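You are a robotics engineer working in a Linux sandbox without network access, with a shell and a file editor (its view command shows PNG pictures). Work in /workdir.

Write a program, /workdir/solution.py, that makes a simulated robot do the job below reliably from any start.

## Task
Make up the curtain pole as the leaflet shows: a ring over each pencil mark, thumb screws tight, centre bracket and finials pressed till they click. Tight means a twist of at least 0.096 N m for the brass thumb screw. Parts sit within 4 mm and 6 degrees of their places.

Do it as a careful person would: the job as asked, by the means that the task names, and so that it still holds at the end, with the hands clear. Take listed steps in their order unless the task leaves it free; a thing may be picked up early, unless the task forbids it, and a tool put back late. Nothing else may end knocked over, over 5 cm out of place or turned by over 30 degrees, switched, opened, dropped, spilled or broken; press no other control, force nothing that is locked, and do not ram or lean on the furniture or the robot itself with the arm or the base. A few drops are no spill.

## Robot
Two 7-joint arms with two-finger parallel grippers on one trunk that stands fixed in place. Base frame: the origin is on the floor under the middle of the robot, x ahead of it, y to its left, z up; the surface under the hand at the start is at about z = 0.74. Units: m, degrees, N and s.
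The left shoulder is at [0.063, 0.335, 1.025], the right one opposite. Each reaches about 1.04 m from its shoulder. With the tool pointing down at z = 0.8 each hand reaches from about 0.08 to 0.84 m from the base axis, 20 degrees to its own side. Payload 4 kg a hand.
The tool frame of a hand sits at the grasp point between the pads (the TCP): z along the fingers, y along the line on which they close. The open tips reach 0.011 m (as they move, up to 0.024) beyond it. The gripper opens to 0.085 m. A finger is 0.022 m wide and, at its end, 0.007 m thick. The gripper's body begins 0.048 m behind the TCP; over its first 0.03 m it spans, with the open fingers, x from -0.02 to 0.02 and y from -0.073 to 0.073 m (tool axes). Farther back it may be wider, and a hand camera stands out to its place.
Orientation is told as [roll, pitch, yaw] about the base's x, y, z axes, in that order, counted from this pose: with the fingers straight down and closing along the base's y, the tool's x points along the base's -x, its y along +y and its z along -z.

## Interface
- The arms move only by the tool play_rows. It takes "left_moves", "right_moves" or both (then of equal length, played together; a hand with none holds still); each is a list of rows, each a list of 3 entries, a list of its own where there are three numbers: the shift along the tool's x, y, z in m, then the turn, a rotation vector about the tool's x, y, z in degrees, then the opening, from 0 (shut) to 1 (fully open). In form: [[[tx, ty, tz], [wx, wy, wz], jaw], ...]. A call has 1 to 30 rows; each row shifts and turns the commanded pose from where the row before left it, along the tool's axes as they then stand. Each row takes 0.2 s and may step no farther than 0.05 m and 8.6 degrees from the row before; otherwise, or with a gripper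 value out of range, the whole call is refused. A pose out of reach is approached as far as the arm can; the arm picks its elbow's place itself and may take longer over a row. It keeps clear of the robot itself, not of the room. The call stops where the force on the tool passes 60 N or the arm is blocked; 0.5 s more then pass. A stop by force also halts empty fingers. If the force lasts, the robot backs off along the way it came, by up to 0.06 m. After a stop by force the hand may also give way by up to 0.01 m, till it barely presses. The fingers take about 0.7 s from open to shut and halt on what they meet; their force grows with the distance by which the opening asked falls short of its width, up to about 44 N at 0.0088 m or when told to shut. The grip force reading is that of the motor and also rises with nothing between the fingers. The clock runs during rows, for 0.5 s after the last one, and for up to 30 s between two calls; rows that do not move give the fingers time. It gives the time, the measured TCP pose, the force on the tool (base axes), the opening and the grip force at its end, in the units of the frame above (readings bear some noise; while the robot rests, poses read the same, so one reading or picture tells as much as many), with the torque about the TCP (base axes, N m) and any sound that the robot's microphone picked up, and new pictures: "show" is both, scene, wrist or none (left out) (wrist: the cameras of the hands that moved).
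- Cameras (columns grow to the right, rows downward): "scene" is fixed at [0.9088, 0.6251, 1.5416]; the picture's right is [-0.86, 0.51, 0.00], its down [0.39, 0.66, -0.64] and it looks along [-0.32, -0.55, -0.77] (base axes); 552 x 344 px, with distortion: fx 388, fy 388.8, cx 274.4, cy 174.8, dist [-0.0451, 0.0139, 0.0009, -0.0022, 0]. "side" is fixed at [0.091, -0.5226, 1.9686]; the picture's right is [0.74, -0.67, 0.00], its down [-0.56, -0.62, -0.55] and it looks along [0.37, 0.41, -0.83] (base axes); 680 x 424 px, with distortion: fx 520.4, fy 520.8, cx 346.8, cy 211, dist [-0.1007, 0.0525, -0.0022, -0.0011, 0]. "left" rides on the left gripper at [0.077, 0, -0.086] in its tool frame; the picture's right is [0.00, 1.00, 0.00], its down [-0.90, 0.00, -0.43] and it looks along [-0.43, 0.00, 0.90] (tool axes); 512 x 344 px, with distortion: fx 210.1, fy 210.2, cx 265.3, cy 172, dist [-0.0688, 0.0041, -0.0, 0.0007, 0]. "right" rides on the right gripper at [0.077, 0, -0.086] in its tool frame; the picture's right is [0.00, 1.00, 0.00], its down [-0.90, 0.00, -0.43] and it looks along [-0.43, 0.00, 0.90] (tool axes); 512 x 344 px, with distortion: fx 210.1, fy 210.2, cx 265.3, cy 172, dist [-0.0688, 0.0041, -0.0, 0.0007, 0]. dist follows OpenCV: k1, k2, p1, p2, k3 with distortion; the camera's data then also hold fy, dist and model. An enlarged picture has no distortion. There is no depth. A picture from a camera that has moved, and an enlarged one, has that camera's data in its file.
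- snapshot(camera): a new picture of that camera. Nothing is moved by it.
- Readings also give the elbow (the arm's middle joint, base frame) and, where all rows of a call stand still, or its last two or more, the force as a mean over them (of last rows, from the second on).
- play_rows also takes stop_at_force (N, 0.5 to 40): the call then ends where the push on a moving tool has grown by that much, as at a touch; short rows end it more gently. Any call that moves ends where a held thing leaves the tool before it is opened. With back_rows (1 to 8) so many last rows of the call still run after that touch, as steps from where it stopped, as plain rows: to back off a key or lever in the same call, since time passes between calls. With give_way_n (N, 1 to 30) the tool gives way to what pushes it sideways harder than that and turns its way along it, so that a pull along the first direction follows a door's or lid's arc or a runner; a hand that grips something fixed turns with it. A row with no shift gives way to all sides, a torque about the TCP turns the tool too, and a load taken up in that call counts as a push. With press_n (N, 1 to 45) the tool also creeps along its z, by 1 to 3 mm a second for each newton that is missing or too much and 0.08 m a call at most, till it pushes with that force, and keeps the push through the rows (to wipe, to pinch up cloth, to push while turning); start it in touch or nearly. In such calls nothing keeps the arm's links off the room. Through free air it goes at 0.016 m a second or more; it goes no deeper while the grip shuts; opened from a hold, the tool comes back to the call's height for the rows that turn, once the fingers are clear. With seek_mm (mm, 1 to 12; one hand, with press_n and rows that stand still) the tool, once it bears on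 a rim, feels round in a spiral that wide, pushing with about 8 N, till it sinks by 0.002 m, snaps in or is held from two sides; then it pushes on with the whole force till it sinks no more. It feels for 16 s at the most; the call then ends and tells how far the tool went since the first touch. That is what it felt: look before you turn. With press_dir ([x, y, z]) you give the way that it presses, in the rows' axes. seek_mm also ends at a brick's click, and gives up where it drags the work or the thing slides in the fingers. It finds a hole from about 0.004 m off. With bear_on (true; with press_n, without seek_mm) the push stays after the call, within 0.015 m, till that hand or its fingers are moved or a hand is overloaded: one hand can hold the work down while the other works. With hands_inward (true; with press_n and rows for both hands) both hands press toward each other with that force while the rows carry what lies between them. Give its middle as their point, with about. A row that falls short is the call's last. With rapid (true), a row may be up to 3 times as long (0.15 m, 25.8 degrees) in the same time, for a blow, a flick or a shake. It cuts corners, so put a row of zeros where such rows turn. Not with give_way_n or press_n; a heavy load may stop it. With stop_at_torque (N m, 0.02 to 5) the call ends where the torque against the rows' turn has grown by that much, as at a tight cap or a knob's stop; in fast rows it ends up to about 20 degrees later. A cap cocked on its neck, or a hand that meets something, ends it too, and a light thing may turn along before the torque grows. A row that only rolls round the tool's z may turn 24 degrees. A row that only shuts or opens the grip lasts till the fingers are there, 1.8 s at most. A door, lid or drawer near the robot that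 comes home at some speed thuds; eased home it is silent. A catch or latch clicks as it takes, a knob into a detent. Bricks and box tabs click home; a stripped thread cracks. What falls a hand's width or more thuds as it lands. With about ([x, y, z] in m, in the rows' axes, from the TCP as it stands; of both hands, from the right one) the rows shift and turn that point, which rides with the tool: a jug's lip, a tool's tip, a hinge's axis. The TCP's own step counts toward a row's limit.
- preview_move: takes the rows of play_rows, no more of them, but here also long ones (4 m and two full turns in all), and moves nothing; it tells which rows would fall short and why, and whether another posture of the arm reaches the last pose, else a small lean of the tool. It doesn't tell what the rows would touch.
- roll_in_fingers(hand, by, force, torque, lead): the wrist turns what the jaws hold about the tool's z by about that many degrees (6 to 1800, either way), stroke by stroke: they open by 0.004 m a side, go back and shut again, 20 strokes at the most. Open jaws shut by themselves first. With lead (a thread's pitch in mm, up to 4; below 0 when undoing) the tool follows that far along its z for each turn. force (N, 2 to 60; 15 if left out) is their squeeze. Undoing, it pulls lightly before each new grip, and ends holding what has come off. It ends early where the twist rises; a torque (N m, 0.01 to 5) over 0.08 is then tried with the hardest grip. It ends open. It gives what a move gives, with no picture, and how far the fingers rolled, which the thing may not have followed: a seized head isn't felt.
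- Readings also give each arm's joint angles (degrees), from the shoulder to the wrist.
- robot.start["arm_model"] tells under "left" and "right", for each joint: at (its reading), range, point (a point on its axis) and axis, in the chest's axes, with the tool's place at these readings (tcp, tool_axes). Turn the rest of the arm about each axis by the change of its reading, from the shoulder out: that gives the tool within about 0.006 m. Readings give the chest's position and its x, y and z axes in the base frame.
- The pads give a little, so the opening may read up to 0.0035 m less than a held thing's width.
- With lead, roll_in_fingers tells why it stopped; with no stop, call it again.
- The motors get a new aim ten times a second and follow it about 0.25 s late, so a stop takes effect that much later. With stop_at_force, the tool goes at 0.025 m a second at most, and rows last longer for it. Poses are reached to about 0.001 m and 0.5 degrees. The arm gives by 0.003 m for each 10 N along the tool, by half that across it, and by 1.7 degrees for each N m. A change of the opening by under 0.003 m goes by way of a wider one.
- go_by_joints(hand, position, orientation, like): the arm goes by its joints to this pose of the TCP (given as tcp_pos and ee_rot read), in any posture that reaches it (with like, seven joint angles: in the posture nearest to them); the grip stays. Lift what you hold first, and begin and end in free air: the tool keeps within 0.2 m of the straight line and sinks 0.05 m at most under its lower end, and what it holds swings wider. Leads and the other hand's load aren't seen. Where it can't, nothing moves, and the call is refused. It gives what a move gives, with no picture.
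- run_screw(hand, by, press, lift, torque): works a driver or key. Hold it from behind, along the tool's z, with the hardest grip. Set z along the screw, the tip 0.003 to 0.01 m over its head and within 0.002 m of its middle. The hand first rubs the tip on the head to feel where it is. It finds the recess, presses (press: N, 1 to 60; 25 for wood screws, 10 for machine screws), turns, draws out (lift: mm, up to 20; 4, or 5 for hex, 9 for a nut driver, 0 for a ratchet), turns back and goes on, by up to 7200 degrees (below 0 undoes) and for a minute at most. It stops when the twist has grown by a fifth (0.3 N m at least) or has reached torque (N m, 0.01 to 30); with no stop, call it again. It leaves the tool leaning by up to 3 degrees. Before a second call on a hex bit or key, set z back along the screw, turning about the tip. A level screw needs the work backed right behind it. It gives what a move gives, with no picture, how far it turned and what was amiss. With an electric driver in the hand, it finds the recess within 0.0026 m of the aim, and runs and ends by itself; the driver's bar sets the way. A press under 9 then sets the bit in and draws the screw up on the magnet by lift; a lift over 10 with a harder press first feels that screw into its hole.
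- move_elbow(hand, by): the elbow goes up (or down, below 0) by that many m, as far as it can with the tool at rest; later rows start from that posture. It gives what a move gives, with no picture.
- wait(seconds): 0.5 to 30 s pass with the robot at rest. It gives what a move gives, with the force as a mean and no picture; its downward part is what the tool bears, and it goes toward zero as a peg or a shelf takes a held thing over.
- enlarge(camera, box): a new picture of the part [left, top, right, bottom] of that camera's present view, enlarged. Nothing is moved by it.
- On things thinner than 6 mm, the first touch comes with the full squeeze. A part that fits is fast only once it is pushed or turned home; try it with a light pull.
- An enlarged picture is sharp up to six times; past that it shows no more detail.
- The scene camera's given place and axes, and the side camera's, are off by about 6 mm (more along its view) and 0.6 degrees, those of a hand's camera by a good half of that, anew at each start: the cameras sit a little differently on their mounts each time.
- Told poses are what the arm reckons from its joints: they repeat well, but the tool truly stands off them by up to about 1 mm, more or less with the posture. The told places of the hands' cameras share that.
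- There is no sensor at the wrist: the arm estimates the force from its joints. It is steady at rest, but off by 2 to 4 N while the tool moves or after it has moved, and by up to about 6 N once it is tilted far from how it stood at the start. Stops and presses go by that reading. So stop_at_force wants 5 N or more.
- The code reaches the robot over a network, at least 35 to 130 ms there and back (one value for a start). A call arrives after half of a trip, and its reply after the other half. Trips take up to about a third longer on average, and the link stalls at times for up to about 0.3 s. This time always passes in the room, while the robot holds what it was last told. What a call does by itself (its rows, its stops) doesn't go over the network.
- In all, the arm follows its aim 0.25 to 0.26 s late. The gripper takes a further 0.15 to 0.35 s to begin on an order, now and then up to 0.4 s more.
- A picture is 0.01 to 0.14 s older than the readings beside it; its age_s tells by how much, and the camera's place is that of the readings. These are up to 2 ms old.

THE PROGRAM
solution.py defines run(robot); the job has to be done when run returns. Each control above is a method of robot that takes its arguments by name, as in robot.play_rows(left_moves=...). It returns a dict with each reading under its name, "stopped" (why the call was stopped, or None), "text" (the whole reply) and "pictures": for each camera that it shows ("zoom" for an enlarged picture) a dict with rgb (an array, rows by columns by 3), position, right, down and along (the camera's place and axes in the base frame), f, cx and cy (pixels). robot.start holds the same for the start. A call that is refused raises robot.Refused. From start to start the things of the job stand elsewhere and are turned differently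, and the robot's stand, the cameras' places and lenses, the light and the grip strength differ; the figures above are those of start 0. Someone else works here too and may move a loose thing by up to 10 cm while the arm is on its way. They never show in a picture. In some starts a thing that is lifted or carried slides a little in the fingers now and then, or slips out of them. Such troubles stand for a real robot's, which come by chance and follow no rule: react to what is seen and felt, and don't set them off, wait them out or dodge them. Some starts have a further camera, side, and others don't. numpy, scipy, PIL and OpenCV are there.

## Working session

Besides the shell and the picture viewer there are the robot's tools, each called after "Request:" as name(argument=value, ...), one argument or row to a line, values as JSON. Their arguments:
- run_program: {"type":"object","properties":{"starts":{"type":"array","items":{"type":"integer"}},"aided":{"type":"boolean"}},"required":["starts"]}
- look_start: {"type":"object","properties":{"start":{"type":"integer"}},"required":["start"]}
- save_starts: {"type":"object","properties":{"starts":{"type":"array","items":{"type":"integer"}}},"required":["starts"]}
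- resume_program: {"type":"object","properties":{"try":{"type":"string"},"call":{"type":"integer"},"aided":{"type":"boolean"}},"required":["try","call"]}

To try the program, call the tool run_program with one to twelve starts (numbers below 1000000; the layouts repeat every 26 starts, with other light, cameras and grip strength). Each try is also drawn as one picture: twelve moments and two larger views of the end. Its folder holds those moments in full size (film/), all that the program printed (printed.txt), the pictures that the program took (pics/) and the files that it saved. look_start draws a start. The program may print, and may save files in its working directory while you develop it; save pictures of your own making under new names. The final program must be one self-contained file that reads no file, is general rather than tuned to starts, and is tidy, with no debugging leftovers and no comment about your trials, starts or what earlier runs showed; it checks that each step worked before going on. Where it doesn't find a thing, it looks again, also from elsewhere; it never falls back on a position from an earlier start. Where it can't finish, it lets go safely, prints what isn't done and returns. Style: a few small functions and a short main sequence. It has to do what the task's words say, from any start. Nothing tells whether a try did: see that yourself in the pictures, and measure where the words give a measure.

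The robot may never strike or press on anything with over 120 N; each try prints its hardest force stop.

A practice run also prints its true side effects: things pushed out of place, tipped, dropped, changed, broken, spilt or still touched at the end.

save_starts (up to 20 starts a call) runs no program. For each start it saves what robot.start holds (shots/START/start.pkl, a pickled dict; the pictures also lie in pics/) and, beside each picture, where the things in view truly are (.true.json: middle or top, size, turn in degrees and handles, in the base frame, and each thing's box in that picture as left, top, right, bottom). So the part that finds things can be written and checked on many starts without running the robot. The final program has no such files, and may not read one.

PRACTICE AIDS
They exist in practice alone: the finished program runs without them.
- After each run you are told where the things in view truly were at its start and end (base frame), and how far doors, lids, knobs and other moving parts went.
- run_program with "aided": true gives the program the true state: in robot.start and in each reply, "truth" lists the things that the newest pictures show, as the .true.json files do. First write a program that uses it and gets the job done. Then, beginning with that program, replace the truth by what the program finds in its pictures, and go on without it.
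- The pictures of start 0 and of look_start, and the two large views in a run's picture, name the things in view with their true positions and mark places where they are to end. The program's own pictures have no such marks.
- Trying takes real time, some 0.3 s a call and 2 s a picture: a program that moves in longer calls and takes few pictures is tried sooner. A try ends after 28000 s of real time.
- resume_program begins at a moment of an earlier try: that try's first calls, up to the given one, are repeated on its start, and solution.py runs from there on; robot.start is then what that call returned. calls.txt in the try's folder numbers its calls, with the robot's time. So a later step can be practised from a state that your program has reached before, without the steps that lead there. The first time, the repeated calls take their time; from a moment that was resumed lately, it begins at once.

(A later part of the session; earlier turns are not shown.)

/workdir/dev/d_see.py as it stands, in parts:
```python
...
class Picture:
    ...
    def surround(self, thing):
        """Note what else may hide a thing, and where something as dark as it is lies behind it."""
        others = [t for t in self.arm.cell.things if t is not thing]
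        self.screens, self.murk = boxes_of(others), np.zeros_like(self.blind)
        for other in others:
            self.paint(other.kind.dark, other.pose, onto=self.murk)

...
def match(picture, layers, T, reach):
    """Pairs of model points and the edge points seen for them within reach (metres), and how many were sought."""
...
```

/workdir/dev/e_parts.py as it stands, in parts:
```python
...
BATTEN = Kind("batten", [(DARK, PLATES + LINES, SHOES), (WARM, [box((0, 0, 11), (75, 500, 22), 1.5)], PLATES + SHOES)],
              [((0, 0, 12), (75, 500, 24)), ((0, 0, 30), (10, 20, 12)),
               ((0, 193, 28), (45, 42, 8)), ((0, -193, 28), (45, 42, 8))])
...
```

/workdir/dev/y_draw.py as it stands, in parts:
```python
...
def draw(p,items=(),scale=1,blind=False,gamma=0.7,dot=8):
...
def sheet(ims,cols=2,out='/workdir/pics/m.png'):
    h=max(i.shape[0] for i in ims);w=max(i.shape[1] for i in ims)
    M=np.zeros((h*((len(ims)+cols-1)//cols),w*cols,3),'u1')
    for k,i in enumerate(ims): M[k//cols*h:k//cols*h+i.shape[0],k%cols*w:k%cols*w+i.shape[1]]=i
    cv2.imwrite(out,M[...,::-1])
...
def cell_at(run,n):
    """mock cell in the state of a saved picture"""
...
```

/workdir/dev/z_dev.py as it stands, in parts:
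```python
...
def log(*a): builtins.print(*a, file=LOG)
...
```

```bash
cd /workdir/dev; cat d_see.py; cat y_draw.py; cat y_survey.txt; cat off.sh
```

```text
# ---------------------------------------------------------------- fitting outlines to pictures

DARK, WARM = np.array([2.2, 0, -1.6]), np.array([-1.0, 0, 1.0])   # how log colour changes on leaving a part


class Picture:
    """An undistorted picture of a hand camera, with the hand's own outline as a blind region."""

    def __init__(self, data, arm):
        self.rgb = data["rgb"].astype(np.float32)
        self.f, self.centre = data["f"], np.array([data["cx"], data["cy"]])
        self.size = np.array(self.rgb.shape[1::-1])
        self.arm, self.tool = arm, arm.pose
        self.blind = np.zeros(self.rgb.shape[:2], np.uint8)
        self.paint(hand_solids(arm.gap), self.tool, 0.001, self.blind)
        self.paint(hand_solids(arm.other.gap), arm.other.pose, 0.003, self.blind)

    @property
    def view(self):
        """Takes base coordinates to the camera's."""
        return inv(self.tool @ self.arm.camera)

    def pixels(self, seen):
        return self.centre + self.f * seen[..., :2] / np.maximum(seen[..., 2:], 0.005)

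    def paint(self, solids, T, margin=0.0, onto=None):
        mask = np.zeros_like(self.blind) if onto is None else onto
        for solid in solids:
            seen = apply(self.view @ T, solid)
            if seen[:, 2].max() > 0.01:
                hull = cv2.convexHull(np.clip(self.pixels(seen), -20000, 20000).astype(np.float32))
                hull = np.round(hull * 8).astype(np.int32)
                cv2.fillConvexPoly(mask, hull, 1, shift=3)
                grow = int(2 * margin * self.f / max(seen[:, 2].mean(), 0.05))
                if grow:
                    cv2.polylines(mask, [hull], True, 1, grow, shift=3)
        return mask

    def surround(self, thing):
        """Note what else may hide a thing, and where something as dark as it is lies behind it."""
        others = [t for t in self.arm.cell.things if t is not thing]
        self.screens, self.murk = boxes_of(others), np.zeros_like(self.blind)
        for other in others:
            self.paint(other.kind.dark, other.pose, onto=self.murk)

    def hidden(self, points):
        """Which points (base frame) lie behind other things."""
        frames, halves = self.screens
        eye = inv(self.view)[:3, 3]
        rays = (points - eye - 0.001 * unit(points - eye)) @ np.swapaxes(frames[:, :3, :3], 1, 2) + 1e-12
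        start = (frames[:, :3, :3] @ eye + frames[:, :3, 3])[:, None]
        enter, leave = np.sort([(s * halves[:, None] - start) / rays for s in (-1, 1)], axis=0)
        return (np.maximum(enter.max(2), 0) < np.minimum(leave.min(2), 1)).any(0)

    def inside(self, uv, border=2):
        return ((uv > border) & (uv < self.size - 1 - border)).all(-1)

    def under(self, mask, uv):
        u, v = np.moveaxis(np.clip(np.round(uv), 0, self.size - 1).astype(int), -1, 0)
        return mask[v, u] > 0

    def colours(self, uv, image=None):
        uv = uv.astype(np.float32)
        return cv2.remap(self.rgb if image is None else image, uv[..., 0], uv[..., 1], cv2.INTER_LINEAR,
                         borderMode=cv2.BORDER_REPLICATE)


def hull_outline(picture, solid, M, spacing):
    """Points of a solid on its outline in the picture, and the outward normals there; M takes it to the camera."""
    uv = picture.pixels(apply(M, solid))
    ring = cv2.convexHull(uv.astype(np.float32), returnPoints=False)[:, 0]
    ring = np.append(ring, ring[0])
    steps = np.diff(uv[ring], axis=0)
    run = np.r_[0, np.cumsum(np.linalg.norm(steps, axis=1))]
    at = np.arange(spacing / 2, run[-1], max(spacing, run[-1] / 1500))
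    edge = np.searchsorted(run, at) - 1
    share = ((at - run[edge]) / np.diff(run)[edge])[:, None]
    return (1 - share) * solid[ring[edge]] + share * solid[ring[edge + 1]], unit(steps[edge, ::-1] * (1, -1))


def outline(picture, layers, T, spacing=4.0):
    """The visible outline of a model at T: model points, their normals in the picture, and colour cues."""
    M = picture.view @ T
    found = [(np.zeros((0, 3)), np.zeros((0, 2)), np.zeros((0, 3)))]
    for cue, solids, hiders in layers:
        mask = picture.paint(solids + hiders, T) | picture.blind | picture.murk * (cue is DARK)
        for solid in solids:
            if apply(M, solid)[:, 2].min() < 0.02:
                continue
            points, normals = hull_outline(picture, solid, M, spacing)
            uv = picture.pixels(apply(M, points))
            keep = picture.inside(uv, 4) & ~picture.under(mask, uv + 2.5 * normals)
            keep &= ~picture.under(picture.blind, uv - 2 * normals)
            found.append((points[keep], normals[keep], np.tile(cue, (keep.sum(), 1))))
    return [np.vstack(column) for column in zip(*found)]


def find_edges(picture, uv, normals, cues, reach):
    """Offset along each normal of the best edge within reach (pixels), and whether it is a clear one."""
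    steps = np.arange(-np.ceil(reach) - 4, np.ceil(reach) + 4.1, 0.5)
    line = uv[:, None] + steps[None, :, None] * normals[:, None]
    sideways = normals[:, None, ::-1] * (1, -1)
    profile = sum(picture.colours(line + k * sideways) for k in (-1.2, 0, 1.2)) / 3
    level = np.einsum("nsc,nc->ns", np.log(profile + 10), cues)
    rise = ndimage.gaussian_filter1d(level, 1.0, axis=1)
    rise = rise[:, 11:-5] - rise[:, 5:-11]
    best = 8 + (np.minimum(rise, 0.5 + 0.2 * rise) * np.exp(-0.5 * (steps[8:-8] / reach) ** 2)).argmax(1)
    rows = np.arange(len(uv))[:, None]
    window = profile[rows, best[:, None] + np.arange(-6, 7)]
    within, beyond = window[:, :3].mean(1), window[:, -3:].mean(1)
    change = beyond - within
    share = np.einsum("nsc,nc->ns", window[:, 2:-2] - within[:, None], change)
    share = np.clip(share / (np.sum(change ** 2, axis=1, keepdims=True) + 1e-6), 0, 1)
    offset = steps[best] + 2.25 - 0.5 * share.sum(1)
    return offset, rise[rows[:, 0], best - 8] > 0.12


def match(picture, layers, T, reach):
    """Pairs of model points and the edge points seen for them within reach (metres), and how many were sought."""
    points, normals, cues = outline(picture, layers, T)
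    shown = ~picture.hidden(apply(T, points))
    points, normals, cues = points[shown], normals[shown], cues[shown]
    if not len(points):
        return points, normals, np.zeros((0, 2)), 0
    seen = apply(picture.view @ T, points)
    uv = picture.pixels(seen)
    offset, clear = find_edges(picture, uv, normals, cues, max(2.0, reach * picture.f / np.median(seen[:, 2])))
    return points[clear], normals[clear], (uv + offset[:, None] * normals)[clear], len(points)


def misfits(picture, M, points, normals, edges):
    """Distances of the edges from the outline, in metres at the thing."""
    seen = apply(M, points)
    return np.sum((picture.pixels(seen) - edges) * normals, axis=1) * seen[:, 2] / picture.f


def solve(residuals, x, spread, noise):
    """Robust Gauss-Newton steps on x, which is held to zero as firmly as its spread says."""
    for _ in range(4):
        r = residuals(x)
        J = np.column_stack([(residuals(x + 1e-5 * e) - r) / 1e-5 for e in np.eye(len(x))])
        w = 0.1 / (noise * (1 + (r / noise) ** 2)) ** 2
        x = x - np.linalg.solve(J.T * w @ J + np.diag(spread ** -2.0), J.T * w @ r + x / spread ** 2)
    return x


def narrowing(reach):
    return [r for r in (0.02, 0.012, 0.007, 0.004, 0.002) if r <= reach] + [0.001, 0.001]


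def in_si(spread):
    return np.maximum(np.r_[np.array(spread[:3]) / 1000, np.radians(spread[3:])], 1e-7)


def fit(pictures, thing, spread, reach, frame=None, slack=0.0006):
    """Move a thing's model until its outline lies on the edges. The spread (3 x mm, 3 x degrees) says how free it is
    in the given frame. Gives the pose, the share of the outline that agrees within the slack, and its number of points."""
    frame = thing.pose if frame is None else frame
    local = inv(frame) @ thing.pose
    for picture in pictures:
        picture.surround(thing)
    views = [p.view @ frame for p in pictures]
    grain = min(np.linalg.norm(apply(V @ local, thing.kind.middle)) / p.f for p, V in zip(pictures, views))
    x = np.zeros(6)

    def residuals(x):
        T = twist(x) @ local
        return np.concatenate([misfits(p, V @ T, *m[:3]) for p, V, m in zip(pictures, views, pairs)])

    for reach in narrowing(reach):
        pairs = [match(p, thing.kind.layers, frame @ twist(x) @ local, reach) for p in pictures]
        x = solve(residuals, x, in_si(spread), max(0.4 * reach, 0.7 * grain))
    sought = sum(m[3] for m in pairs)
    return frame @ twist(x) @ local, np.sum(np.abs(residuals(x)) < max(slack, 1.2 * grain)) / max(sought, 1), sought


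def calibrate(cell, pictures):
    """Fit the batten and the mounts of both hand cameras together."""
    batten, arms = cell.batten, list(cell.arms.values())
    start = batten.pose
    for picture in pictures:
        picture.surround(batten)
    spread = np.r_[in_si((10, 10, 0.5, 0.05, 0.05, 3)), np.tile(in_si((3, 3, 4, 0.4, 0.4, 0.4)), 2)]
    x = np.zeros(18)

    def residuals(x):
        batten.pose = start @ twist(x[:6])
        for arm, change in zip(arms, x[6:].reshape(2, 6)):
            arm.camera = CAMERA_AS_TOLD @ twist(change)
        return np.concatenate([misfits(p, p.view @ batten.pose, *m[:3]) for p, m in zip(pictures, pairs)] + [[]])

    pairs = []
    for reach in [0.012] + narrowing(0.012):
        residuals(x)
        pairs = [match(p, BATTEN.layers, batten.pose, reach) for p in pictures]
        x = solve(residuals, x, spread, max(0.4 * reach, 0.0005))
    return np.sum(np.abs(residuals(x)) < 0.001) / max(sum(m[3] for m in pairs), 1)
def fake(): return types.SimpleNamespace(camera=CAMERA_AS_TOLD.copy(),gap=0.085,other=types.SimpleNamespace(gap=0.085,pose=shift(0,0,5)))
def load(f,arm=None):
    d=pickle.load(open(f,'rb'))
    if d['rgb'].ndim<3: d['rgb']=cv2.imdecode(d['rgb'],1)
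    if arm is None:
        arm=fake(); arm.camera=d.get('camera',arm.camera)
    arm.pose=d['T']
    arm.gap=d.get('gap',0.085); p=Picture(d,arm); p.murk=0*p.blind; p.name=f.split('/')[-1]; p.d=d; return p
def draw(p,items=(),scale=1,blind=False,gamma=0.7,dot=8):
    im=cv2.resize((255*(p.rgb/255)**gamma).astype('u1'),None,fx=scale,fy=scale,interpolation=cv2.INTER_CUBIC)
    if blind:
        cs,_=cv2.findContours(p.blind,cv2.RETR_LIST,cv2.CHAIN_APPROX_NONE); cv2.drawContours(im,[(c*scale).astype(int) for c in cs],-1,(0,128,255),1)
    for layers,T in items:
        pts,n,c=outline(p,layers,T,6.0)
        for u in p.pixels(apply(p.view@T,pts)): cv2.circle(im,tuple(np.round(((u+0.5)*scale-0.5)*16).astype(int)),dot,(0,255,0),-1,cv2.LINE_AA,4)
    cv2.putText(im,getattr(p,'name',''),(4,14),0,0.5,(255,0,255),1)
    return im
def sheet(ims,cols=2,out='/workdir/pics/m.png'):
    h=max(i.shape[0] for i in ims);w=max(i.shape[1] for i in ims)
    M=np.zeros((h*((len(ims)+cols-1)//cols),w*cols,3),'u1')
    for k,i in enumerate(ims): M[k//cols*h:k//cols*h+i.shape[0],k%cols*w:k%cols*w+i.shape[1]]=i
    cv2.imwrite(out,M[...,::-1])
K={v.name:v for v in list(globals().values()) if isinstance(v,Kind)}
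def cell_at(run,n):
    """mock cell in the state of a saved picture"""
    import re
    p=load(f'/workdir/runs/{run}/p{int(n):04d}.pkl'); d=p.d; c=mock_cell(int(re.findall(r'start(\d+)',run)[0])%26)
    c.things=[Thing(K[k],T) for k,T,_ in d['things']]; c.batten=next((t for t in c.things if t.kind is BATTEN),None)
    a=c.arms[d['side']]; c.robot._set(a.side,d['T'],d['q']); c.robot._set(a.other.side,d['other_T'],d['other_q']); c.robot.r[a.side+'_finger_gap']=d['gap']; c.reply.update(c.robot.r)
    for x in c.arms.values(): x.aim=x.pose=x.told_pose()
    a.camera=d['camera']; a.opening=d['gap']; p.arm=a; c.__dict__.update(d.get('bounds',{}))
    for t,(k,T,cc) in zip(c.things,d['things']):
        if cc=='batten': t.ride(c.batten)
        elif cc=='hand': t.ride(min(c.arms.values(),key=lambda x:apart(x.pose,T)[0]))
    return c,a,p
import glob,os,re
V=int(os.environ.get('V',0))
log=(lambda *a:print(*a)) if V else (lambda *a:None)
def survey_offline(run):
    n=int(re.findall(r'start(\d+)',run)[0]); c=Cell(Mock(n%26)); ps=[]
    for f in sorted(glob.glob(f'/workdir/runs/{run}/p0*.pkl'))[:int(os.environ.get("N",12))]:
        p=load(f); p.arm=c.arms[p.d['side']]; ps.append(p)
    t0=time.time(); take_stock(c,ps); dt=time.time()-t0
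    if int(os.environ.get('CAL',0)): calibrate(c,ps); take_stock(c,ps)
    out=[]
    for t in from_truth(true_things(n%26)):
        mid=lambda a:apply(a.pose,a.kind.middle); g=min(c.loose(t.kind),key=lambda a:np.linalg.norm(mid(a)-mid(t)),default=None)
        if g is None: out.append(t.kind.name[:3]+' MISSING'); continue
        per=360 if t.kind is POLE else 180; d=np.linalg.norm(mid(g)-mid(t))*1000; a=0 if t.kind in (SCREW,FINIAL) else (yaw_of(g.pose)-yaw_of(t.pose)+per/2)%per-per/2; tilt=angle(g.pose[:3,2],t.pose[:3,2])
        if d>float(os.environ.get('D',6)) or abs(a)>4 or tilt>5: out.append(f'{t.kind.name[:4]} {d:.0f}mm {a:.0f}deg tilt{tilt:.0f}')
    print(run,f'{dt:.0f}s',len(c.things),np.round([c.front,c.right,c.left],2),out,flush=True)
    return c,ps
if __name__=='__main__':
    for r in sys.argv[1:]: c,ps=survey_offline(r)

#!/bin/bash
# usage: off.sh script.py [extra files]  -- runs script after the library
cd /workdir/dev; s=$1; shift
cat [a-k]_*.py y_mock.py y_draw.py $s > /tmp/off_$$.py; python3 /tmp/off_$$.py "$@"
```

```bash
cd /workdir/dev; cat > /tmp/t1.txt <<'E'
c,a,p=cell_at('041_start365',1684)
p.surround(c.batten)
ims=[draw(p,[(BATTEN.layers,c.batten.pose)],blind=True)]
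c,a,p=cell_at('041_start365',1689); ims.append(draw(p,[(BATTEN.layers,c.batten.pose)],blind=True))
sheet(ims,2,'/workdir/pics/m2.png')
E
OMP_NUM_THREADS=1 ./off.sh /tmp/t1.txt
```

```text
(no output)
```

View /workdir/pics/m2.png

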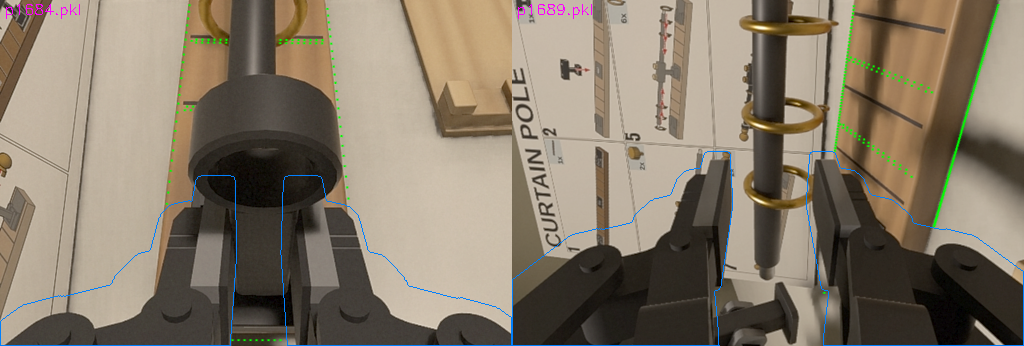

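```bash
cd /workdir; cat > /tmp/bs.py <<'E'
import re,glob,numpy as np,collections
rows=[]
for f in sorted(glob.glob('runs/0[34]*/log.txt')):
    if int(f[5:8])<33: continue
    G=collections.OrderedDict()
    for l in open(f):
        m=re.match(r"    fit batten \['(p\d+)'\] d=\[(.*?)\] r=.* q=([\d.]+) n=(\d+) at \[(.*?)\]",l)
        if m: G.setdefault(m[1],[]).append((float(m[3]),int(m[4]),np.array(m[5].split(),float),np.array(m[2].split(),float)))
    for p,F in G.items():
        s=sorted(range(len(F)),key=lambda k:-F[k][0]*min(F[k][1]/(0.7*F[0][1]+1),1)-0.04*(k==0))
        b=F[s[0]]; d=np.linalg.norm(b[2]-F[0][2])*1000
        others=[x for x in F if np.linalg.norm(x[2]-b[2])>0.003]
        rows.append((f[5:17],p,len(F),F[0][0],F[0][1],b[0],b[1],d,max([x[0] for x in others],default=0),np.median([x[0] for x in F]),np.abs(F[0][3]).max()))
print(len(rows))
print('moved:')
for r in rows:
    if r[7]>2.5: print(r[0],r[1],'first q%.2f n%d best q%.2f n%d d%.0f rival %.2f med %.2f'%r[3:10])
print('low:')
for r in rows:
    if r[7]<=2.5 and (r[5]<0.72 or r[6]<110): print(r[0],r[1],'first q%.2f n%d best q%.2f n%d d%.0f rival %.2f med %.2f move %.1f'%r[3:11])
E
python3 /tmp/bs.py | head -120
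```

```text
1496
moved:
033_start212 p0093 first q0.56 n267 best q0.99 n256 d15 rival 0.62 med 0.57
033_start221 p0517 first q0.76 n124 best q1.00 n95 d4 rival 0.76 med 0.11
033_start231 p0119 first q0.76 n153 best q1.00 n146 d4 rival 0.82 med 0.13
035_start238 p0102 first q0.60 n255 best q1.00 n241 d17 rival 0.67 med 0.60
035_start252 p0962 first q0.61 n155 best q0.72 n166 d4 rival 0.61 med 0.21
035_start252 p0992 first q0.71 n262 best q0.94 n243 d3 rival 0.71 med 0.20
040_start342 p1048 first q0.61 n276 best q0.96 n263 d5 rival 0.80 med 0.34
041_start365 p1684 first q0.67 n93 best q0.75 n83 d25 rival 0.69 med 0.66
low:
033_start221 p0123 first q0.66 n322 best q0.71 n302 d0 rival 0.50 med 0.43 move 0.1
033_start221 p0351 first q0.98 n107 best q0.98 n107 d0 rival 0.00 med 0.98 move 1.6
033_start231 p0809 first q0.97 n104 best q0.97 n104 d0 rival 0.00 med 0.97 move 1.0
035_start252 p0373 first q1.00 n89 best q1.00 n89 d0 rival 0.00 med 1.00 move 0.7
035_start252 p0376 first q1.00 n106 best q1.00 n106 d0 rival 0.00 med 1.00 move 0.1
035_start252 p1360 first q0.95 n81 best q0.95 n81 d0 rival 0.41 med 0.27 move 1.9
035_start257 p1014 first q1.00 n103 best q1.00 n103 d0 rival 0.00 med 1.00 move 0.3
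036_start238 p0784 first q0.97 n103 best q0.97 n103 d0 rival 0.00 med 0.97 move 0.4
037_start283 p0623 first q0.98 n96 best q0.98 n96 d0 rival 0.00 med 0.98 move 0.4
040_start332 p0480 first q0.92 n39 best q0.92 n39 d0 rival 0.73 med 0.19 move 0.2
040_start332 p0483 first q1.00 n53 best q1.00 n53 d0 rival 0.00 med 1.00 move 0.2
040_start332 p1352 first q0.67 n153 best q0.67 n153 d0 rival 0.58 med 0.28 move 2.7
041_start365 p0314 first q1.00 n53 best q1.00 n53 d0 rival 0.00 med 1.00 move 1.5
```

```bash
cd /workdir; sed -n '2104,2160p' runs/041_start386/log.txt | cut -c1-220; echo ...; sed -n '2160,2675p' runs/041_start386/log.txt | grep -E "^  #" | grep -vE "go [lr]0 .* 1\.0[234]" | head -30 | cut -c1-260
```

```text
STEP 13 left end bracket
STATE 13 call 1217 time 2209.1 real 3186
  #1218 2215.5 go r0  [0.6001 -0.3802 1.0397] [0.3 22.1 -180.0] F [-2.5 0.4 0.2]  g 0.0129 0.0 [-44, 28, -58, 89, 32, 55, -20]  
  #1219 2220.8 go l0  [0.6418 -0.1773 0.9897] [-0.6 54.8 -179.5] F [-0.1 -2.0 -0.5]  g 0.0503 0.1 [48, 52, -21, 64, 79, 61, -98]  
  #1220 2222.4 go l0  [0.6613 -0.1781 0.8189] [-0.2 55.4 -179.3] F [-0.4 -0.6 1.0]  g 0.0503 0.0 [47, 67, -19, 65, 94, 55, -117]  
  #1221 2223.2 pl l1  [0.6616 -0.1772 0.8189] [-0.1 55.3 -179.2] F [-1.6 -0.49 0.82]  g 0.0503 0.0   
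    fit end bracket ['p1222'] d=[ 0.23  0.76 -0.01] r=[-0.   -0.01  0.03] q=1.00 n=146 at [ 0.7313 -0.1762  0.7398]
  #1223 2224.6 pl l1  [0.6617 -0.1773 0.8192] [-0.4 54.9 -179.5] F [-1.92 0.18 0.92]  g 0.0286 0.0   
  #1224 2226.0 pl l4  [0.7196 -0.1759 0.7789] [0.3 55.0 -179.1] F [-1.1 -1.7 0.4]  g 0.0286 0.1   
    fit end bracket ['p1225'] d=[-0.6  -0.02 -0.03] r=[-0.01 -0.01  0.02] q=0.96 n=130 at [ 0.7307 -0.1762  0.7398]
  #1226 2226.8 pl l1  [0.7193 -0.1762 0.7791] [0.4 55.0 -179.1] F [0.8 -0.2 0.7]  g 0.0286 0.0   
  #1227 2228.4 pl l1  [0.7193 -0.1761 0.7789] [0.4 55.0 -179.1] F [-0.01 -0.45 0.97]  g 0.0139 44.9   
    fit end bracket ['p1228'] d=[-0.62  0.13 -0.02] r=[ 0.   -0.01 -0.08] q=0.85 n=74 at [ 0.7301 -0.176   0.7398]
  #1229 2230.1 pl l4  [0.719 -0.1759 0.8396] [0.4 55.0 -179.1] F [-0.4 -0.4 -1.6]  g 0.0139 44.8   
  #1230 2231.3 go l0  [0.6991 -0.1754 0.9098] [0.3 55.0 -179.2] F [-0.4 0.1 -1.2]  g 0.0139 44.6 [44, 61, -21, 59, 85, 55, -101]  
  #1231 2234.4 go l0  [0.8106 0.1894 0.9101] [-0.2 55.1 -176.7] F [-1.7 -1.7 -0.9]  g 0.0139 45.0 [-4, 53, -38, 89, 118, 41, -110]  
  #1232 2235.5 go l0  [0.8312 0.1888 0.8469] [-0.2 55.1 -176.7] F [0.7 -1.1 -2.2]  g 0.0139 44.8 [-3, 61, -37, 85, 126, 42, -115]  
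FORCED DROP end bracket 1 [0.842 0.19  0.848]
  #1233 2236.7 pl l1  [0.831 0.1892 0.8482] [-0.2 55.1 -176.7] F [-0.67 -0.74 -0.03]  g 0.0184 0.4   
  #1234 2238.3 wa r0 {'seconds': 1} [0.6 -0.3801 1.0397] [0.2 22.1 180.0] F [-0.72 0.47 1.03]  g 0.0129 0.1   
  #1235 2239.5 pl l1  [0.8308 0.1892 0.8477] [-0.3 55.0 -176.8] F [-1.38 -0.34 2.09]  g 0.0139 45.4   
    fit end bracket ['p1236'] d=[-0.01  0.   -0.01] r=[-0.   -0.01  0.  ] q=0.03 n=60 at [0.8415 0.1903 0.8083]
    fit end bracket ['p1236'] d=[ 2.28  0.01 -0.95] r=[  0.06 -11.75   0.08] q=0.33 n=80 at [0.8354 0.19   0.8112]
  #1237 2240.4 pl l1 {'stop_at_force': 15} [0.8308 0.1892 0.8477] [-0.3 55.0 -176.8] F [-1.4 0.2 2.4]  g 0.0139 44.6   
  #1238 2246.1 go l0  [0.5996 0.3798 1.0398] [-0.2 22.0 179.7] F [0.3 -0.3 -1.6]  g 0.0139 44.6 [-46, 30, -62, 89, 35, 57, -22]  
  #1239 2249.7 go l0  [0.6004 -0.0197 1.0295] [-0.1 24.9 -180.0] F [0.0 -1.0 -0.7]  g 0.0139 44.7 [19, 40, -43, 68, 49, 70, -64]  
  #1241 2252.2 go l0  [0.5999 0.1197 1.0296] [-0.1 25.1 180.0] F [-0.9 -1.2 -1.1]  g 0.0139 44.7 [1, 28, -40, 85, 39, 57, -53]  
  #1243 2254.1 go l0  [0.5999 0.2595 1.0302] [0.0 24.7 180.0] F [-0.6 -0.7 -0.9]  g 0.0139 44.6 [-21, 23, -43, 93, 30, 49, -33]  
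  #1245 2256.2 go l0  [0.5999 0.399 1.0298] [0.1 24.6 -180.0] F [-0.1 -0.2 -1.9]  g 0.0139 44.9 [-42, 24, -46, 93, 22, 46, -10]  
  #1247 2258.8 go l0  [0.4848 0.2403 1.03] [0.1 32.9 179.9] F [-0.2 -0.8 -1.8]  g 0.0139 44.8 [-54, 6, -77, 118, 32, 33, -44]  
  #1249 2262.6 go l0  [0.4846 0.0396 1.0299] [0.2 32.9 -179.9] F [0.5 -0.1 -0.8]  g 0.0139 44.8 [10, 23, -52, 101, 56, 58, -86]  
  #1251 2267.3 go l0  [0.6001 0.3799 1.0394] [0.1 22.0 179.9] F [0.0 -0.5 -2.3]  g 0.0139 45.0 [-37, 24, -44, 89, 21, 52, -11]  
  #1252 2270.1 go r0  [0.6003 -0.0998 1.0295] [-0.2 24.8 179.9] F [-2.6 -0.5 0.3]  g 0.0129 0.0 [-3, 34, -55, 83, 50, 64, -61]  
  #1254 2272.2 go r0  [0.6 -0.24 1.0301] [-0.2 25.0 180.0] F [-1.7 0.3 0.3]  g 0.0129 0.1 [-21, 24, -48, 93, 35, 50, -38]  
  #1256 2274.2 go r0  [0.5996 -0.38 1.0295] [0.0 25.0 -179.9] F [-0.8 0.9 1.2]  g 0.0129 0.0 [-42, 24, -51, 94, 27, 47, -16]  
  #1258 2276.0 go r0  [0.5998 -0.5208 1.0301] [-0.1 25.0 -180.0] F [-2.0 -0.2 0.9]  g 0.0129 0.1 [-58, 31, -53, 87, 24, 50, 3]  
  #1260 2278.8 go r0  [0.4847 -0.4999 1.0299] [0.0 33.0 179.9] F [-1.6 -0.2 0.6]  g 0.0129 0.0 [-85, 11, -59, 114, -12, 32, 38]  
  #1262 2284.5 go r0  [0.4853 -0.1998 1.0303] [0.1 32.7 -179.9] F [-2.1 0.0 -0.2]  g 0.0129 0.0 [13, 3, -14, 117, 27, 34, -46]  
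    fit batten ['p1240', 'p1253'] d=[ 0.56 -1.23  0.02] r=[0.01 0.   1.1 ] q=0.71 n=395 at [ 0.8576 -0.0602  0.74  ]
    batten 0.73 [ 0.858 -0.06   0.758] False 0
    fit ring rack ['p1248', 'p1244'] d=[-0.84 -1.74  0.04] r=[ 0.  -0.   0.3] q=0.99 n=204 at [0.5802 0.2393 0.74  ]
    ring rack 0.95 [0.58  0.239 0.756] False 0
    fit ring ['p1244', 'p1246'] d=[ 0.38  3.31 -0.  ] r=[ 0.  -0.   0.3] q=0.33 n=129 at [0.5855 0.3274 0.781 ]
    fit ring ['p1244', 'p1248'] d=[-0.3   3.11  0.  ] r=[ 0.    0.   -0.63] q=0.36 n=74 at [0.5828 0.2933 0.781 ]
    fit ring ['p1244', 'p1248'] d=[-1.35  2.36  0.  ] r=[ 0.    0.   -0.74] q=0.22 n=104 at [0.5798 0.2586 0.781 ]
    fit ring ['p1248', 'p1244'] d=[-1.88 -2.23  0.01] r=[-0.    0.    1.38] q=0.25 n=129 at [0.5773 0.2201 0.781 ]
    fit ring ['p1248', 'p1242'] d=[ 1.27  3.61 -0.  ] r=[-0.    0.    0.91] q=0.47 n=78 at [0.5784 0.192  0.781 ]
    fit ring ['p1242', 'p1248'] d=[-0.71 -1.41  0.01] r=[ 0.   -0.    0.26] q=0.25 n=158 at [0.5745 0.153  0.781 ]
    slots [0.07, 0.11, 0.07, 0.03, 0.09, 0.04]
    fit pole cradle ['p1250', 'p1242'] d=[-0.42  0.48  0.03] r=[-0.   -0.   -0.67] q=0.40 n=368 at [0.7096 0.0585 0.74  ]
    pole cradle 0.85 [0.71  0.058 0.752] False 0
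    fit half pole ['p1250', 'p1242'] d=[-2.09 -0.38 -0.  ] r=[ 0.    0.   -0.18] q=0.04 n=303 at [ 0.7517 -0.0363  0.764 ]
    fit half pole ['p1250', 'p1242'] d=[-0.38 -0.08  0.  ] r=[-0.   -0.    0.64] q=0.03 n=261 at [ 0.7039 -0.0454  0.764 ]
    slots [0.04, 0.04]
    fit screw block ['p1246', 'p1244'] d=[0.   0.39 0.04] r=[ 0.   -0.   -1.29] q=0.95 n=155 at [0.677  0.3314 0.74  ]
    screw block 0.96 [0.677 0.331 0.749] False 0
    fit end bracket ['p1255', 'p1257'] d=[-1.41  0.2   0.  ] r=[0.   0.   1.11] q=0.98 n=121 at [ 0.5946 -0.3018  0.74  ]
...
  #1265 2310.8 go l0  [0.72 -0.0892 0.8228] [0.6 55.1 90.5] F [0.2 -1.5 0.1]  g 0.0139 44.3 [7, 75, -22, 44, -39, 57, 100]  
  #1267 2312.0 pl l2  [0.7214 -0.0896 0.8221] [-0.2 55.8 89.8] F [-6.3 3.2 22.1]  g 0.0139 45.2   
  #1295 2385.6 go l0  [0.6996 -0.0688 0.8226] [0.3 55.0 90.3] F [0.3 -1.5 -2.9]  g 0.0139 45.1 [4, 72, -23, 53, -41, 53, 105]  
  #1297 2386.7 pl l2  [0.7016 -0.0704 0.8221] [-0.5 55.8 89.6] F [-3.2 2.1 18.1]  g 0.0139 45.1   
  #1325 2461.1 go l0  [0.68 -0.0491 0.8228] [0.5 54.7 90.5] F [0.6 -0.4 -2.4]  g 0.0139 45.1 [-2, 71, -34, 61, -31, 48, 103]  
  #1327 2462.2 pl l2  [0.6819 -0.05 0.8222] [-0.5 55.8 89.5] F [-4.1 3.6 20.4]  g 0.0139 44.8   
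  #1355 2542.3 go l0  [0.7197 -0.1095 0.8227] [-0.1 55.0 89.8] F [-0.7 -1.7 -0.4]  g 0.0139 45.1 [9, 76, -22, 42, -40, 56, 99]  
  #1357 2543.6 pl l2  [0.7219 -0.1101 0.8224] [-0.7 55.9 89.2] F [-2.7 0.5 18.4]  g 0.0139 44.7   
  #1385 2617.8 go l0  [0.7196 -0.1097 0.8228] [0.4 55.1 90.5] F [0.4 0.1 -1.4]  g 0.0139 44.9 [9, 76, -22, 42, -40, 56, 98]  
  #1387 2619.0 pl l2  [0.7213 -0.1112 0.8223] [-0.4 55.9 89.7] F [-4.7 1.7 17.5]  g 0.0139 44.7   
  #1415 2690.8 go l0  [0.7198 -0.1098 0.8227] [-0.2 55.2 89.9] F [-0.4 -1.0 -1.0]  g 0.0139 45.0 [9, 76, -22, 42, -40, 56, 99]  
  #1417 2691.9 pl l2  [0.7218 -0.1107 0.8223] [-0.5 55.8 89.5] F [-2.8 3.4 16.9]  g 0.0139 44.5   
  #1445 2763.9 go l0  [0.72 -0.11 0.8229] [0.6 55.2 90.5] F [-0.2 0.0 -2.0]  g 0.0139 44.8 [9, 76, -22, 42, -40, 57, 98]  
  #1447 2765.0 pl l2  [0.7212 -0.1109 0.8225] [-0.5 55.8 89.4] F [-4.4 3.9 17.8]  g 0.0139 45.2   
  #1475 2836.3 go l0  [0.7197 -0.1095 0.8231] [0.0 55.0 90.1] F [0.6 -0.9 -1.6]  g 0.0139 44.7 [9, 76, -22, 42, -40, 56, 99]  
  #1477 2837.4 pl l2  [0.7217 -0.1108 0.8226] [-0.8 55.8 89.5] F [-3.7 2.2 17.3]  g 0.0139 43.7   
  #1505 2907.1 go l0  [0.7201 -0.1096 0.8231] [-0.2 55.0 89.6] F [1.8 -1.2 -2.1]  g 0.0139 44.9 [9, 76, -22, 42, -39, 56, 98]  
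  #1507 2908.2 pl l2  [0.7213 -0.1097 0.8227] [-0.7 55.8 89.1] F [-4.1 3.1 17.5]  g 0.0139 44.8   
  #1508 2909.2 go l0  [0.7201 -0.1094 0.8231] [-0.3 55.1 89.6] F [1.0 -0.7 -0.1]  g 0.0139 45.2 [9, 76, -23, 42, -39, 56, 99]  
  #1510 2910.3 pl l2  [0.7221 -0.1101 0.8226] [-0.7 55.9 89.2] F [-4.1 2.9 19.0]  g 0.0139 44.4   
```

```bash
cd /workdir; f(){ sed -n "$2,$3p" runs/041_start$1/log.txt | grep -E "^  #|CLOSER|FORCED|STEP|REACH|READY|PLACE|fit .*\['p[0-9]+'\] " | grep -vE "go [lr]0 .* 1\.0[234]|fit batten" | cut -c1-175; }; f 365 324 844 | sed -n '8,60p'
```

```text
  #163 344.1 pl r1  [0.6713 -0.0693 0.7802] [-0.2 14.9 -83.3] F [1.0 -0.23 1.44]  g 0.0157 31.2   
    fit half pole ['p0164'] d=[ 0.47  0.14 -0.01] r=[-0.   -0.   -0.15] q=0.85 n=80 at [0.661  0.0243 0.7641]
  #165 345.7 pl r4  [0.6704 -0.0689 0.8405] [-0.1 14.9 -83.3] F [0.0 -0.9 -0.7]  g 0.0157 30.7   
FORCED DROP half pole 0 [ 0.672 -0.083  0.825]
  #166 346.9 pl r1  [0.6704 -0.0689 0.8403] [-0.2 14.9 -83.3] F [0.29 -1.01 -0.37]  g 0.0196 0.1   
  #167 348.5 wa r0 {'seconds': 1} [0.6704 -0.0689 0.8402] [-0.2 14.9 -83.3] F [-0.23 -1.15 -0.35]  g 0.0196 0.1   
  #168 349.9 pl r1  [0.6704 -0.0689 0.8402] [-0.2 14.9 -83.3] F [-0.57 -1.04 -0.6]  g 0.0 24.5   
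  #169 351.1 pl r1  [0.6704 -0.0689 0.8402] [-0.2 14.9 -83.3] F [-0.37 -0.88 -0.87]  g 0.0101 0.1   
    CLOSER ring [0.5698 0.0929 0.7807] [-0.04  1.   -0.01] [-0.02  0.01  1.  ]
    CLOSER ring [0.5667 0.1263 0.778 ] [-0.05  1.   -0.  ] [0. 0. 1.]
    CLOSER ring [0.5655 0.1601 0.7782] [-0.04  1.   -0.  ] [0. 0. 1.]
    CLOSER ring [0.5642 0.1937 0.7782] [-0.02  1.   -0.  ] [0. 0. 1.]
    CLOSER ring [0.5625 0.2284 0.7782] [-0.04  1.   -0.  ] [0. 0. 1.]
    CLOSER ring [0.5609 0.262  0.7781] [-0.04  1.   -0.  ] [0. 0. 1.]
    CLOSER half pole [ 0.6699 -0.0697  0.764 ] [-0.12  0.99 -0.  ] [-0.  0.  1.]
    CLOSER end bracket [ 0.6932 -0.2749  0.7797] [-0.81  0.58 -0.  ] [-0. -0.  1.]
    CLOSER end bracket [ 0.6661 -0.3615  0.7798] [-0.54 -0.84 -0.  ] [-0. -0.  1.]
    CLOSER finial [ 0.5698 -0.2918  0.7647] [-0.01  1.   -0.  ] [0. 0. 1.]
    CLOSER finial [ 0.5723 -0.4091  0.7647] [ 0.01  1.   -0.  ] [-0.  0.  1.]
    CLOSER thumb screw [0.5226 0.322  0.751 ] [-0.  1.  0.] [-0. -0.  1.]
    CLOSER thumb screw [0.7553 0.2037 0.7509] [ 0.  1. -0.] [0. 0. 1.]
  #280 571.3 go r0  [0.6722 -0.0874 0.8503] [0.0 -0.2 96.9] F [-0.9 -0.9 -0.3]  g 0.0101 0.0 [17, 59, -12, 48, 11, 74, -110]  
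  #281 572.7 pl r1  [0.6722 -0.0875 0.8505] [0.0 -0.2 96.9] F [-1.44 -0.99 0.57]  g 0.05 0.0   
    fit half pole ['p0282'] d=[ 0.97  4.26 -0.01] r=[-0.   -0.    0.05] q=0.85 n=137 at [ 0.6839 -0.1727  0.764 ]
  #283 574.3 pl r1  [0.6722 -0.0875 0.8505] [0.0 -0.2 96.9] F [-0.86 -1.05 1.17]  g 0.0301 0.0   
  #284 575.7 pl r4  [0.6733 -0.0835 0.7807] [-0.1 -0.2 96.9] F [0.5 -0.4 0.1]  g 0.0301 0.0   
    fit half pole ['p0285'] d=[-0.83 -0.3  -0.  ] r=[-0.   -0.   -0.05] q=0.76 n=142 at [ 0.6829 -0.173   0.764 ]
  #286 576.6 pl r1  [0.6717 -0.0833 0.7802] [0.0 -0.2 96.9] F [1.0 -0.7 -0.4]  g 0.0301 0.1   
  #287 577.8 pl r1  [0.6724 -0.0835 0.7807] [-0.1 -0.2 96.9] F [1.86 -0.33 -1.6]  g 0.016 30.8   
    fit half pole ['p0288'] d=[-0.28  0.03 -0.  ] r=[-0. -0. -0.] q=0.75 n=105 at [ 0.6826 -0.173   0.764 ]
  #289 579.4 pl r4  [0.6721 -0.0831 0.8401] [0.2 0.1 96.9] F [-1.6 0.3 -1.7]  g 0.016 31.1   
  #290 580.6 go r0  [0.6518 -0.0832 0.9106] [0.1 0.1 96.9] F [-0.3 -1.4 -1.5]  g 0.0157 30.7 [18, 53, -13, 48, 11, 79, -111]  
  #291 586.2 go r0  [0.723 -0.1833 0.8962] [-0.3 4.7 -175.5] F [-0.6 0.1 -0.8]  g 0.0157 30.6 [7, 56, -17, 45, 16, 75, -15]  
  #292 591.8 go r0  [0.7766 -0.3001 0.8858] [9.9 -0.1 -88.4] F [-1.3 -0.3 -0.3]  g 0.0157 30.8 [-4, 59, -22, 43, 21, 71, 81]  
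    fit half pole ['p0293'] d=[-0.21  0.18 -0.34] r=[-0.03  0.2   0.17] q=0.98 n=95 at [ 0.7781 -0.2102  0.8707]
    fit half pole ['p0293'] d=[-0.32  0.15 -1.15] r=[-0.1  -0.12  0.17] q=0.98 n=94 at [ 0.778  -0.2103  0.871 ]
    REACH 0.0 40.6
  #295 593.5 pl l1  [0.6001 0.3798 1.0402] [0.0 22.2 179.8] F [0.2 1.17 0.06]  g 0.0 24.6   
  #296 597.0 go l0  [0.7314 0.0784 0.8533] [-0.1 19.8 151.5] F [-0.9 0.3 -0.7]  g 0.0 25.3 [9, 54, -24, 64, 22, 46, -4]  
  #297 598.2 pl l3  [0.7493 0.0687 0.7976] [0.0 19.8 151.5] F [-0.9 0.0 -0.1]  g 0.0 25.1   
  #298 600.6 pl l8 {'press_n': 25, 'bear_on': True} [0.7515 0.0684 0.7902] [-0.2 20.5 151.5] F [-5.87 2.96 16.32]  g 0.0 21.0   
  #299 601.6 pl r2  [0.7752 -0.3028 0.8472] [10.0 -0.2 -88.1] F [2.3 -2.2 2.4]  g 0.0157 30.5   
    fit half pole ['p0300'] d=[ 0.54 -0.08 -0.2 ] r=[ 0.01  0.25 -0.16] q=0.56 n=105 at [ 0.7754 -0.2122  0.8321]
    fit half pole ['p0300'] d=[-1.23  0.   -2.56] r=[0.03 9.13 0.42] q=0.99 n=97 at [ 0.7736 -0.2145  0.8484]
  #302 603.2 pl r2  [0.7759 -0.2989 0.8455] [10.1 -9.2 -89.3] F [-1.3 -1.4 3.6]  g 0.0157 30.7   
  #303 604.0 pl r1  [0.776 -0.2993 0.8432] [10.1 -9.2 -89.4] F [-0.2 -0.8 3.3]  g 0.0157 30.4   
  #304 605.9 pl r9 {'stop_at_force': 14} [0.7758 -0.2895 0.8402] [9.9 -10.1 -90.0] F [-0.3 -2.9 0.0]  g 0.0157 31.2  stopped in row 6 (right hand): the force on the tool chang
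    fit half pole ['p0306'] d=[ 0.01 -0.14 -0.1 ] r=[-0.03  0.09 -0.18] q=0.43 n=68 at [ 0.7769 -0.2025  0.827 ]
    fit half pole ['p0306'] d=[-1.8  -0.01 -1.15] r=[-0.06 15.33 -0.17] q=0.87 n=75 at [ 0.7729 -0.2068  0.8515]
  #307 607.4 pl r2  [0.7775 -0.2941 0.8447] [11.2 -23.4 -92.0] F [-0.3 0.6 1.3]  g 0.0157 31.0   
    fit half pole ['p0308'] d=[-0.29 -0.03 -0.23] r=[-0.03  0.32 -0.08] q=0.31 n=67 at [ 0.7763 -0.2115  0.8361]
    fit half pole ['p0308'] d=[-1.25  0.03 -0.78] r=[0.12 8.56 0.21] q=0.67 n=61 at [ 0.7745 -0.2134  0.8495]
  #310 608.9 pl r2  [0.7766 -0.2945 0.8366] [11.5 -33.2 -94.5] F [-1.0 -3.5 3.2]  g 0.0157 31.4   
```

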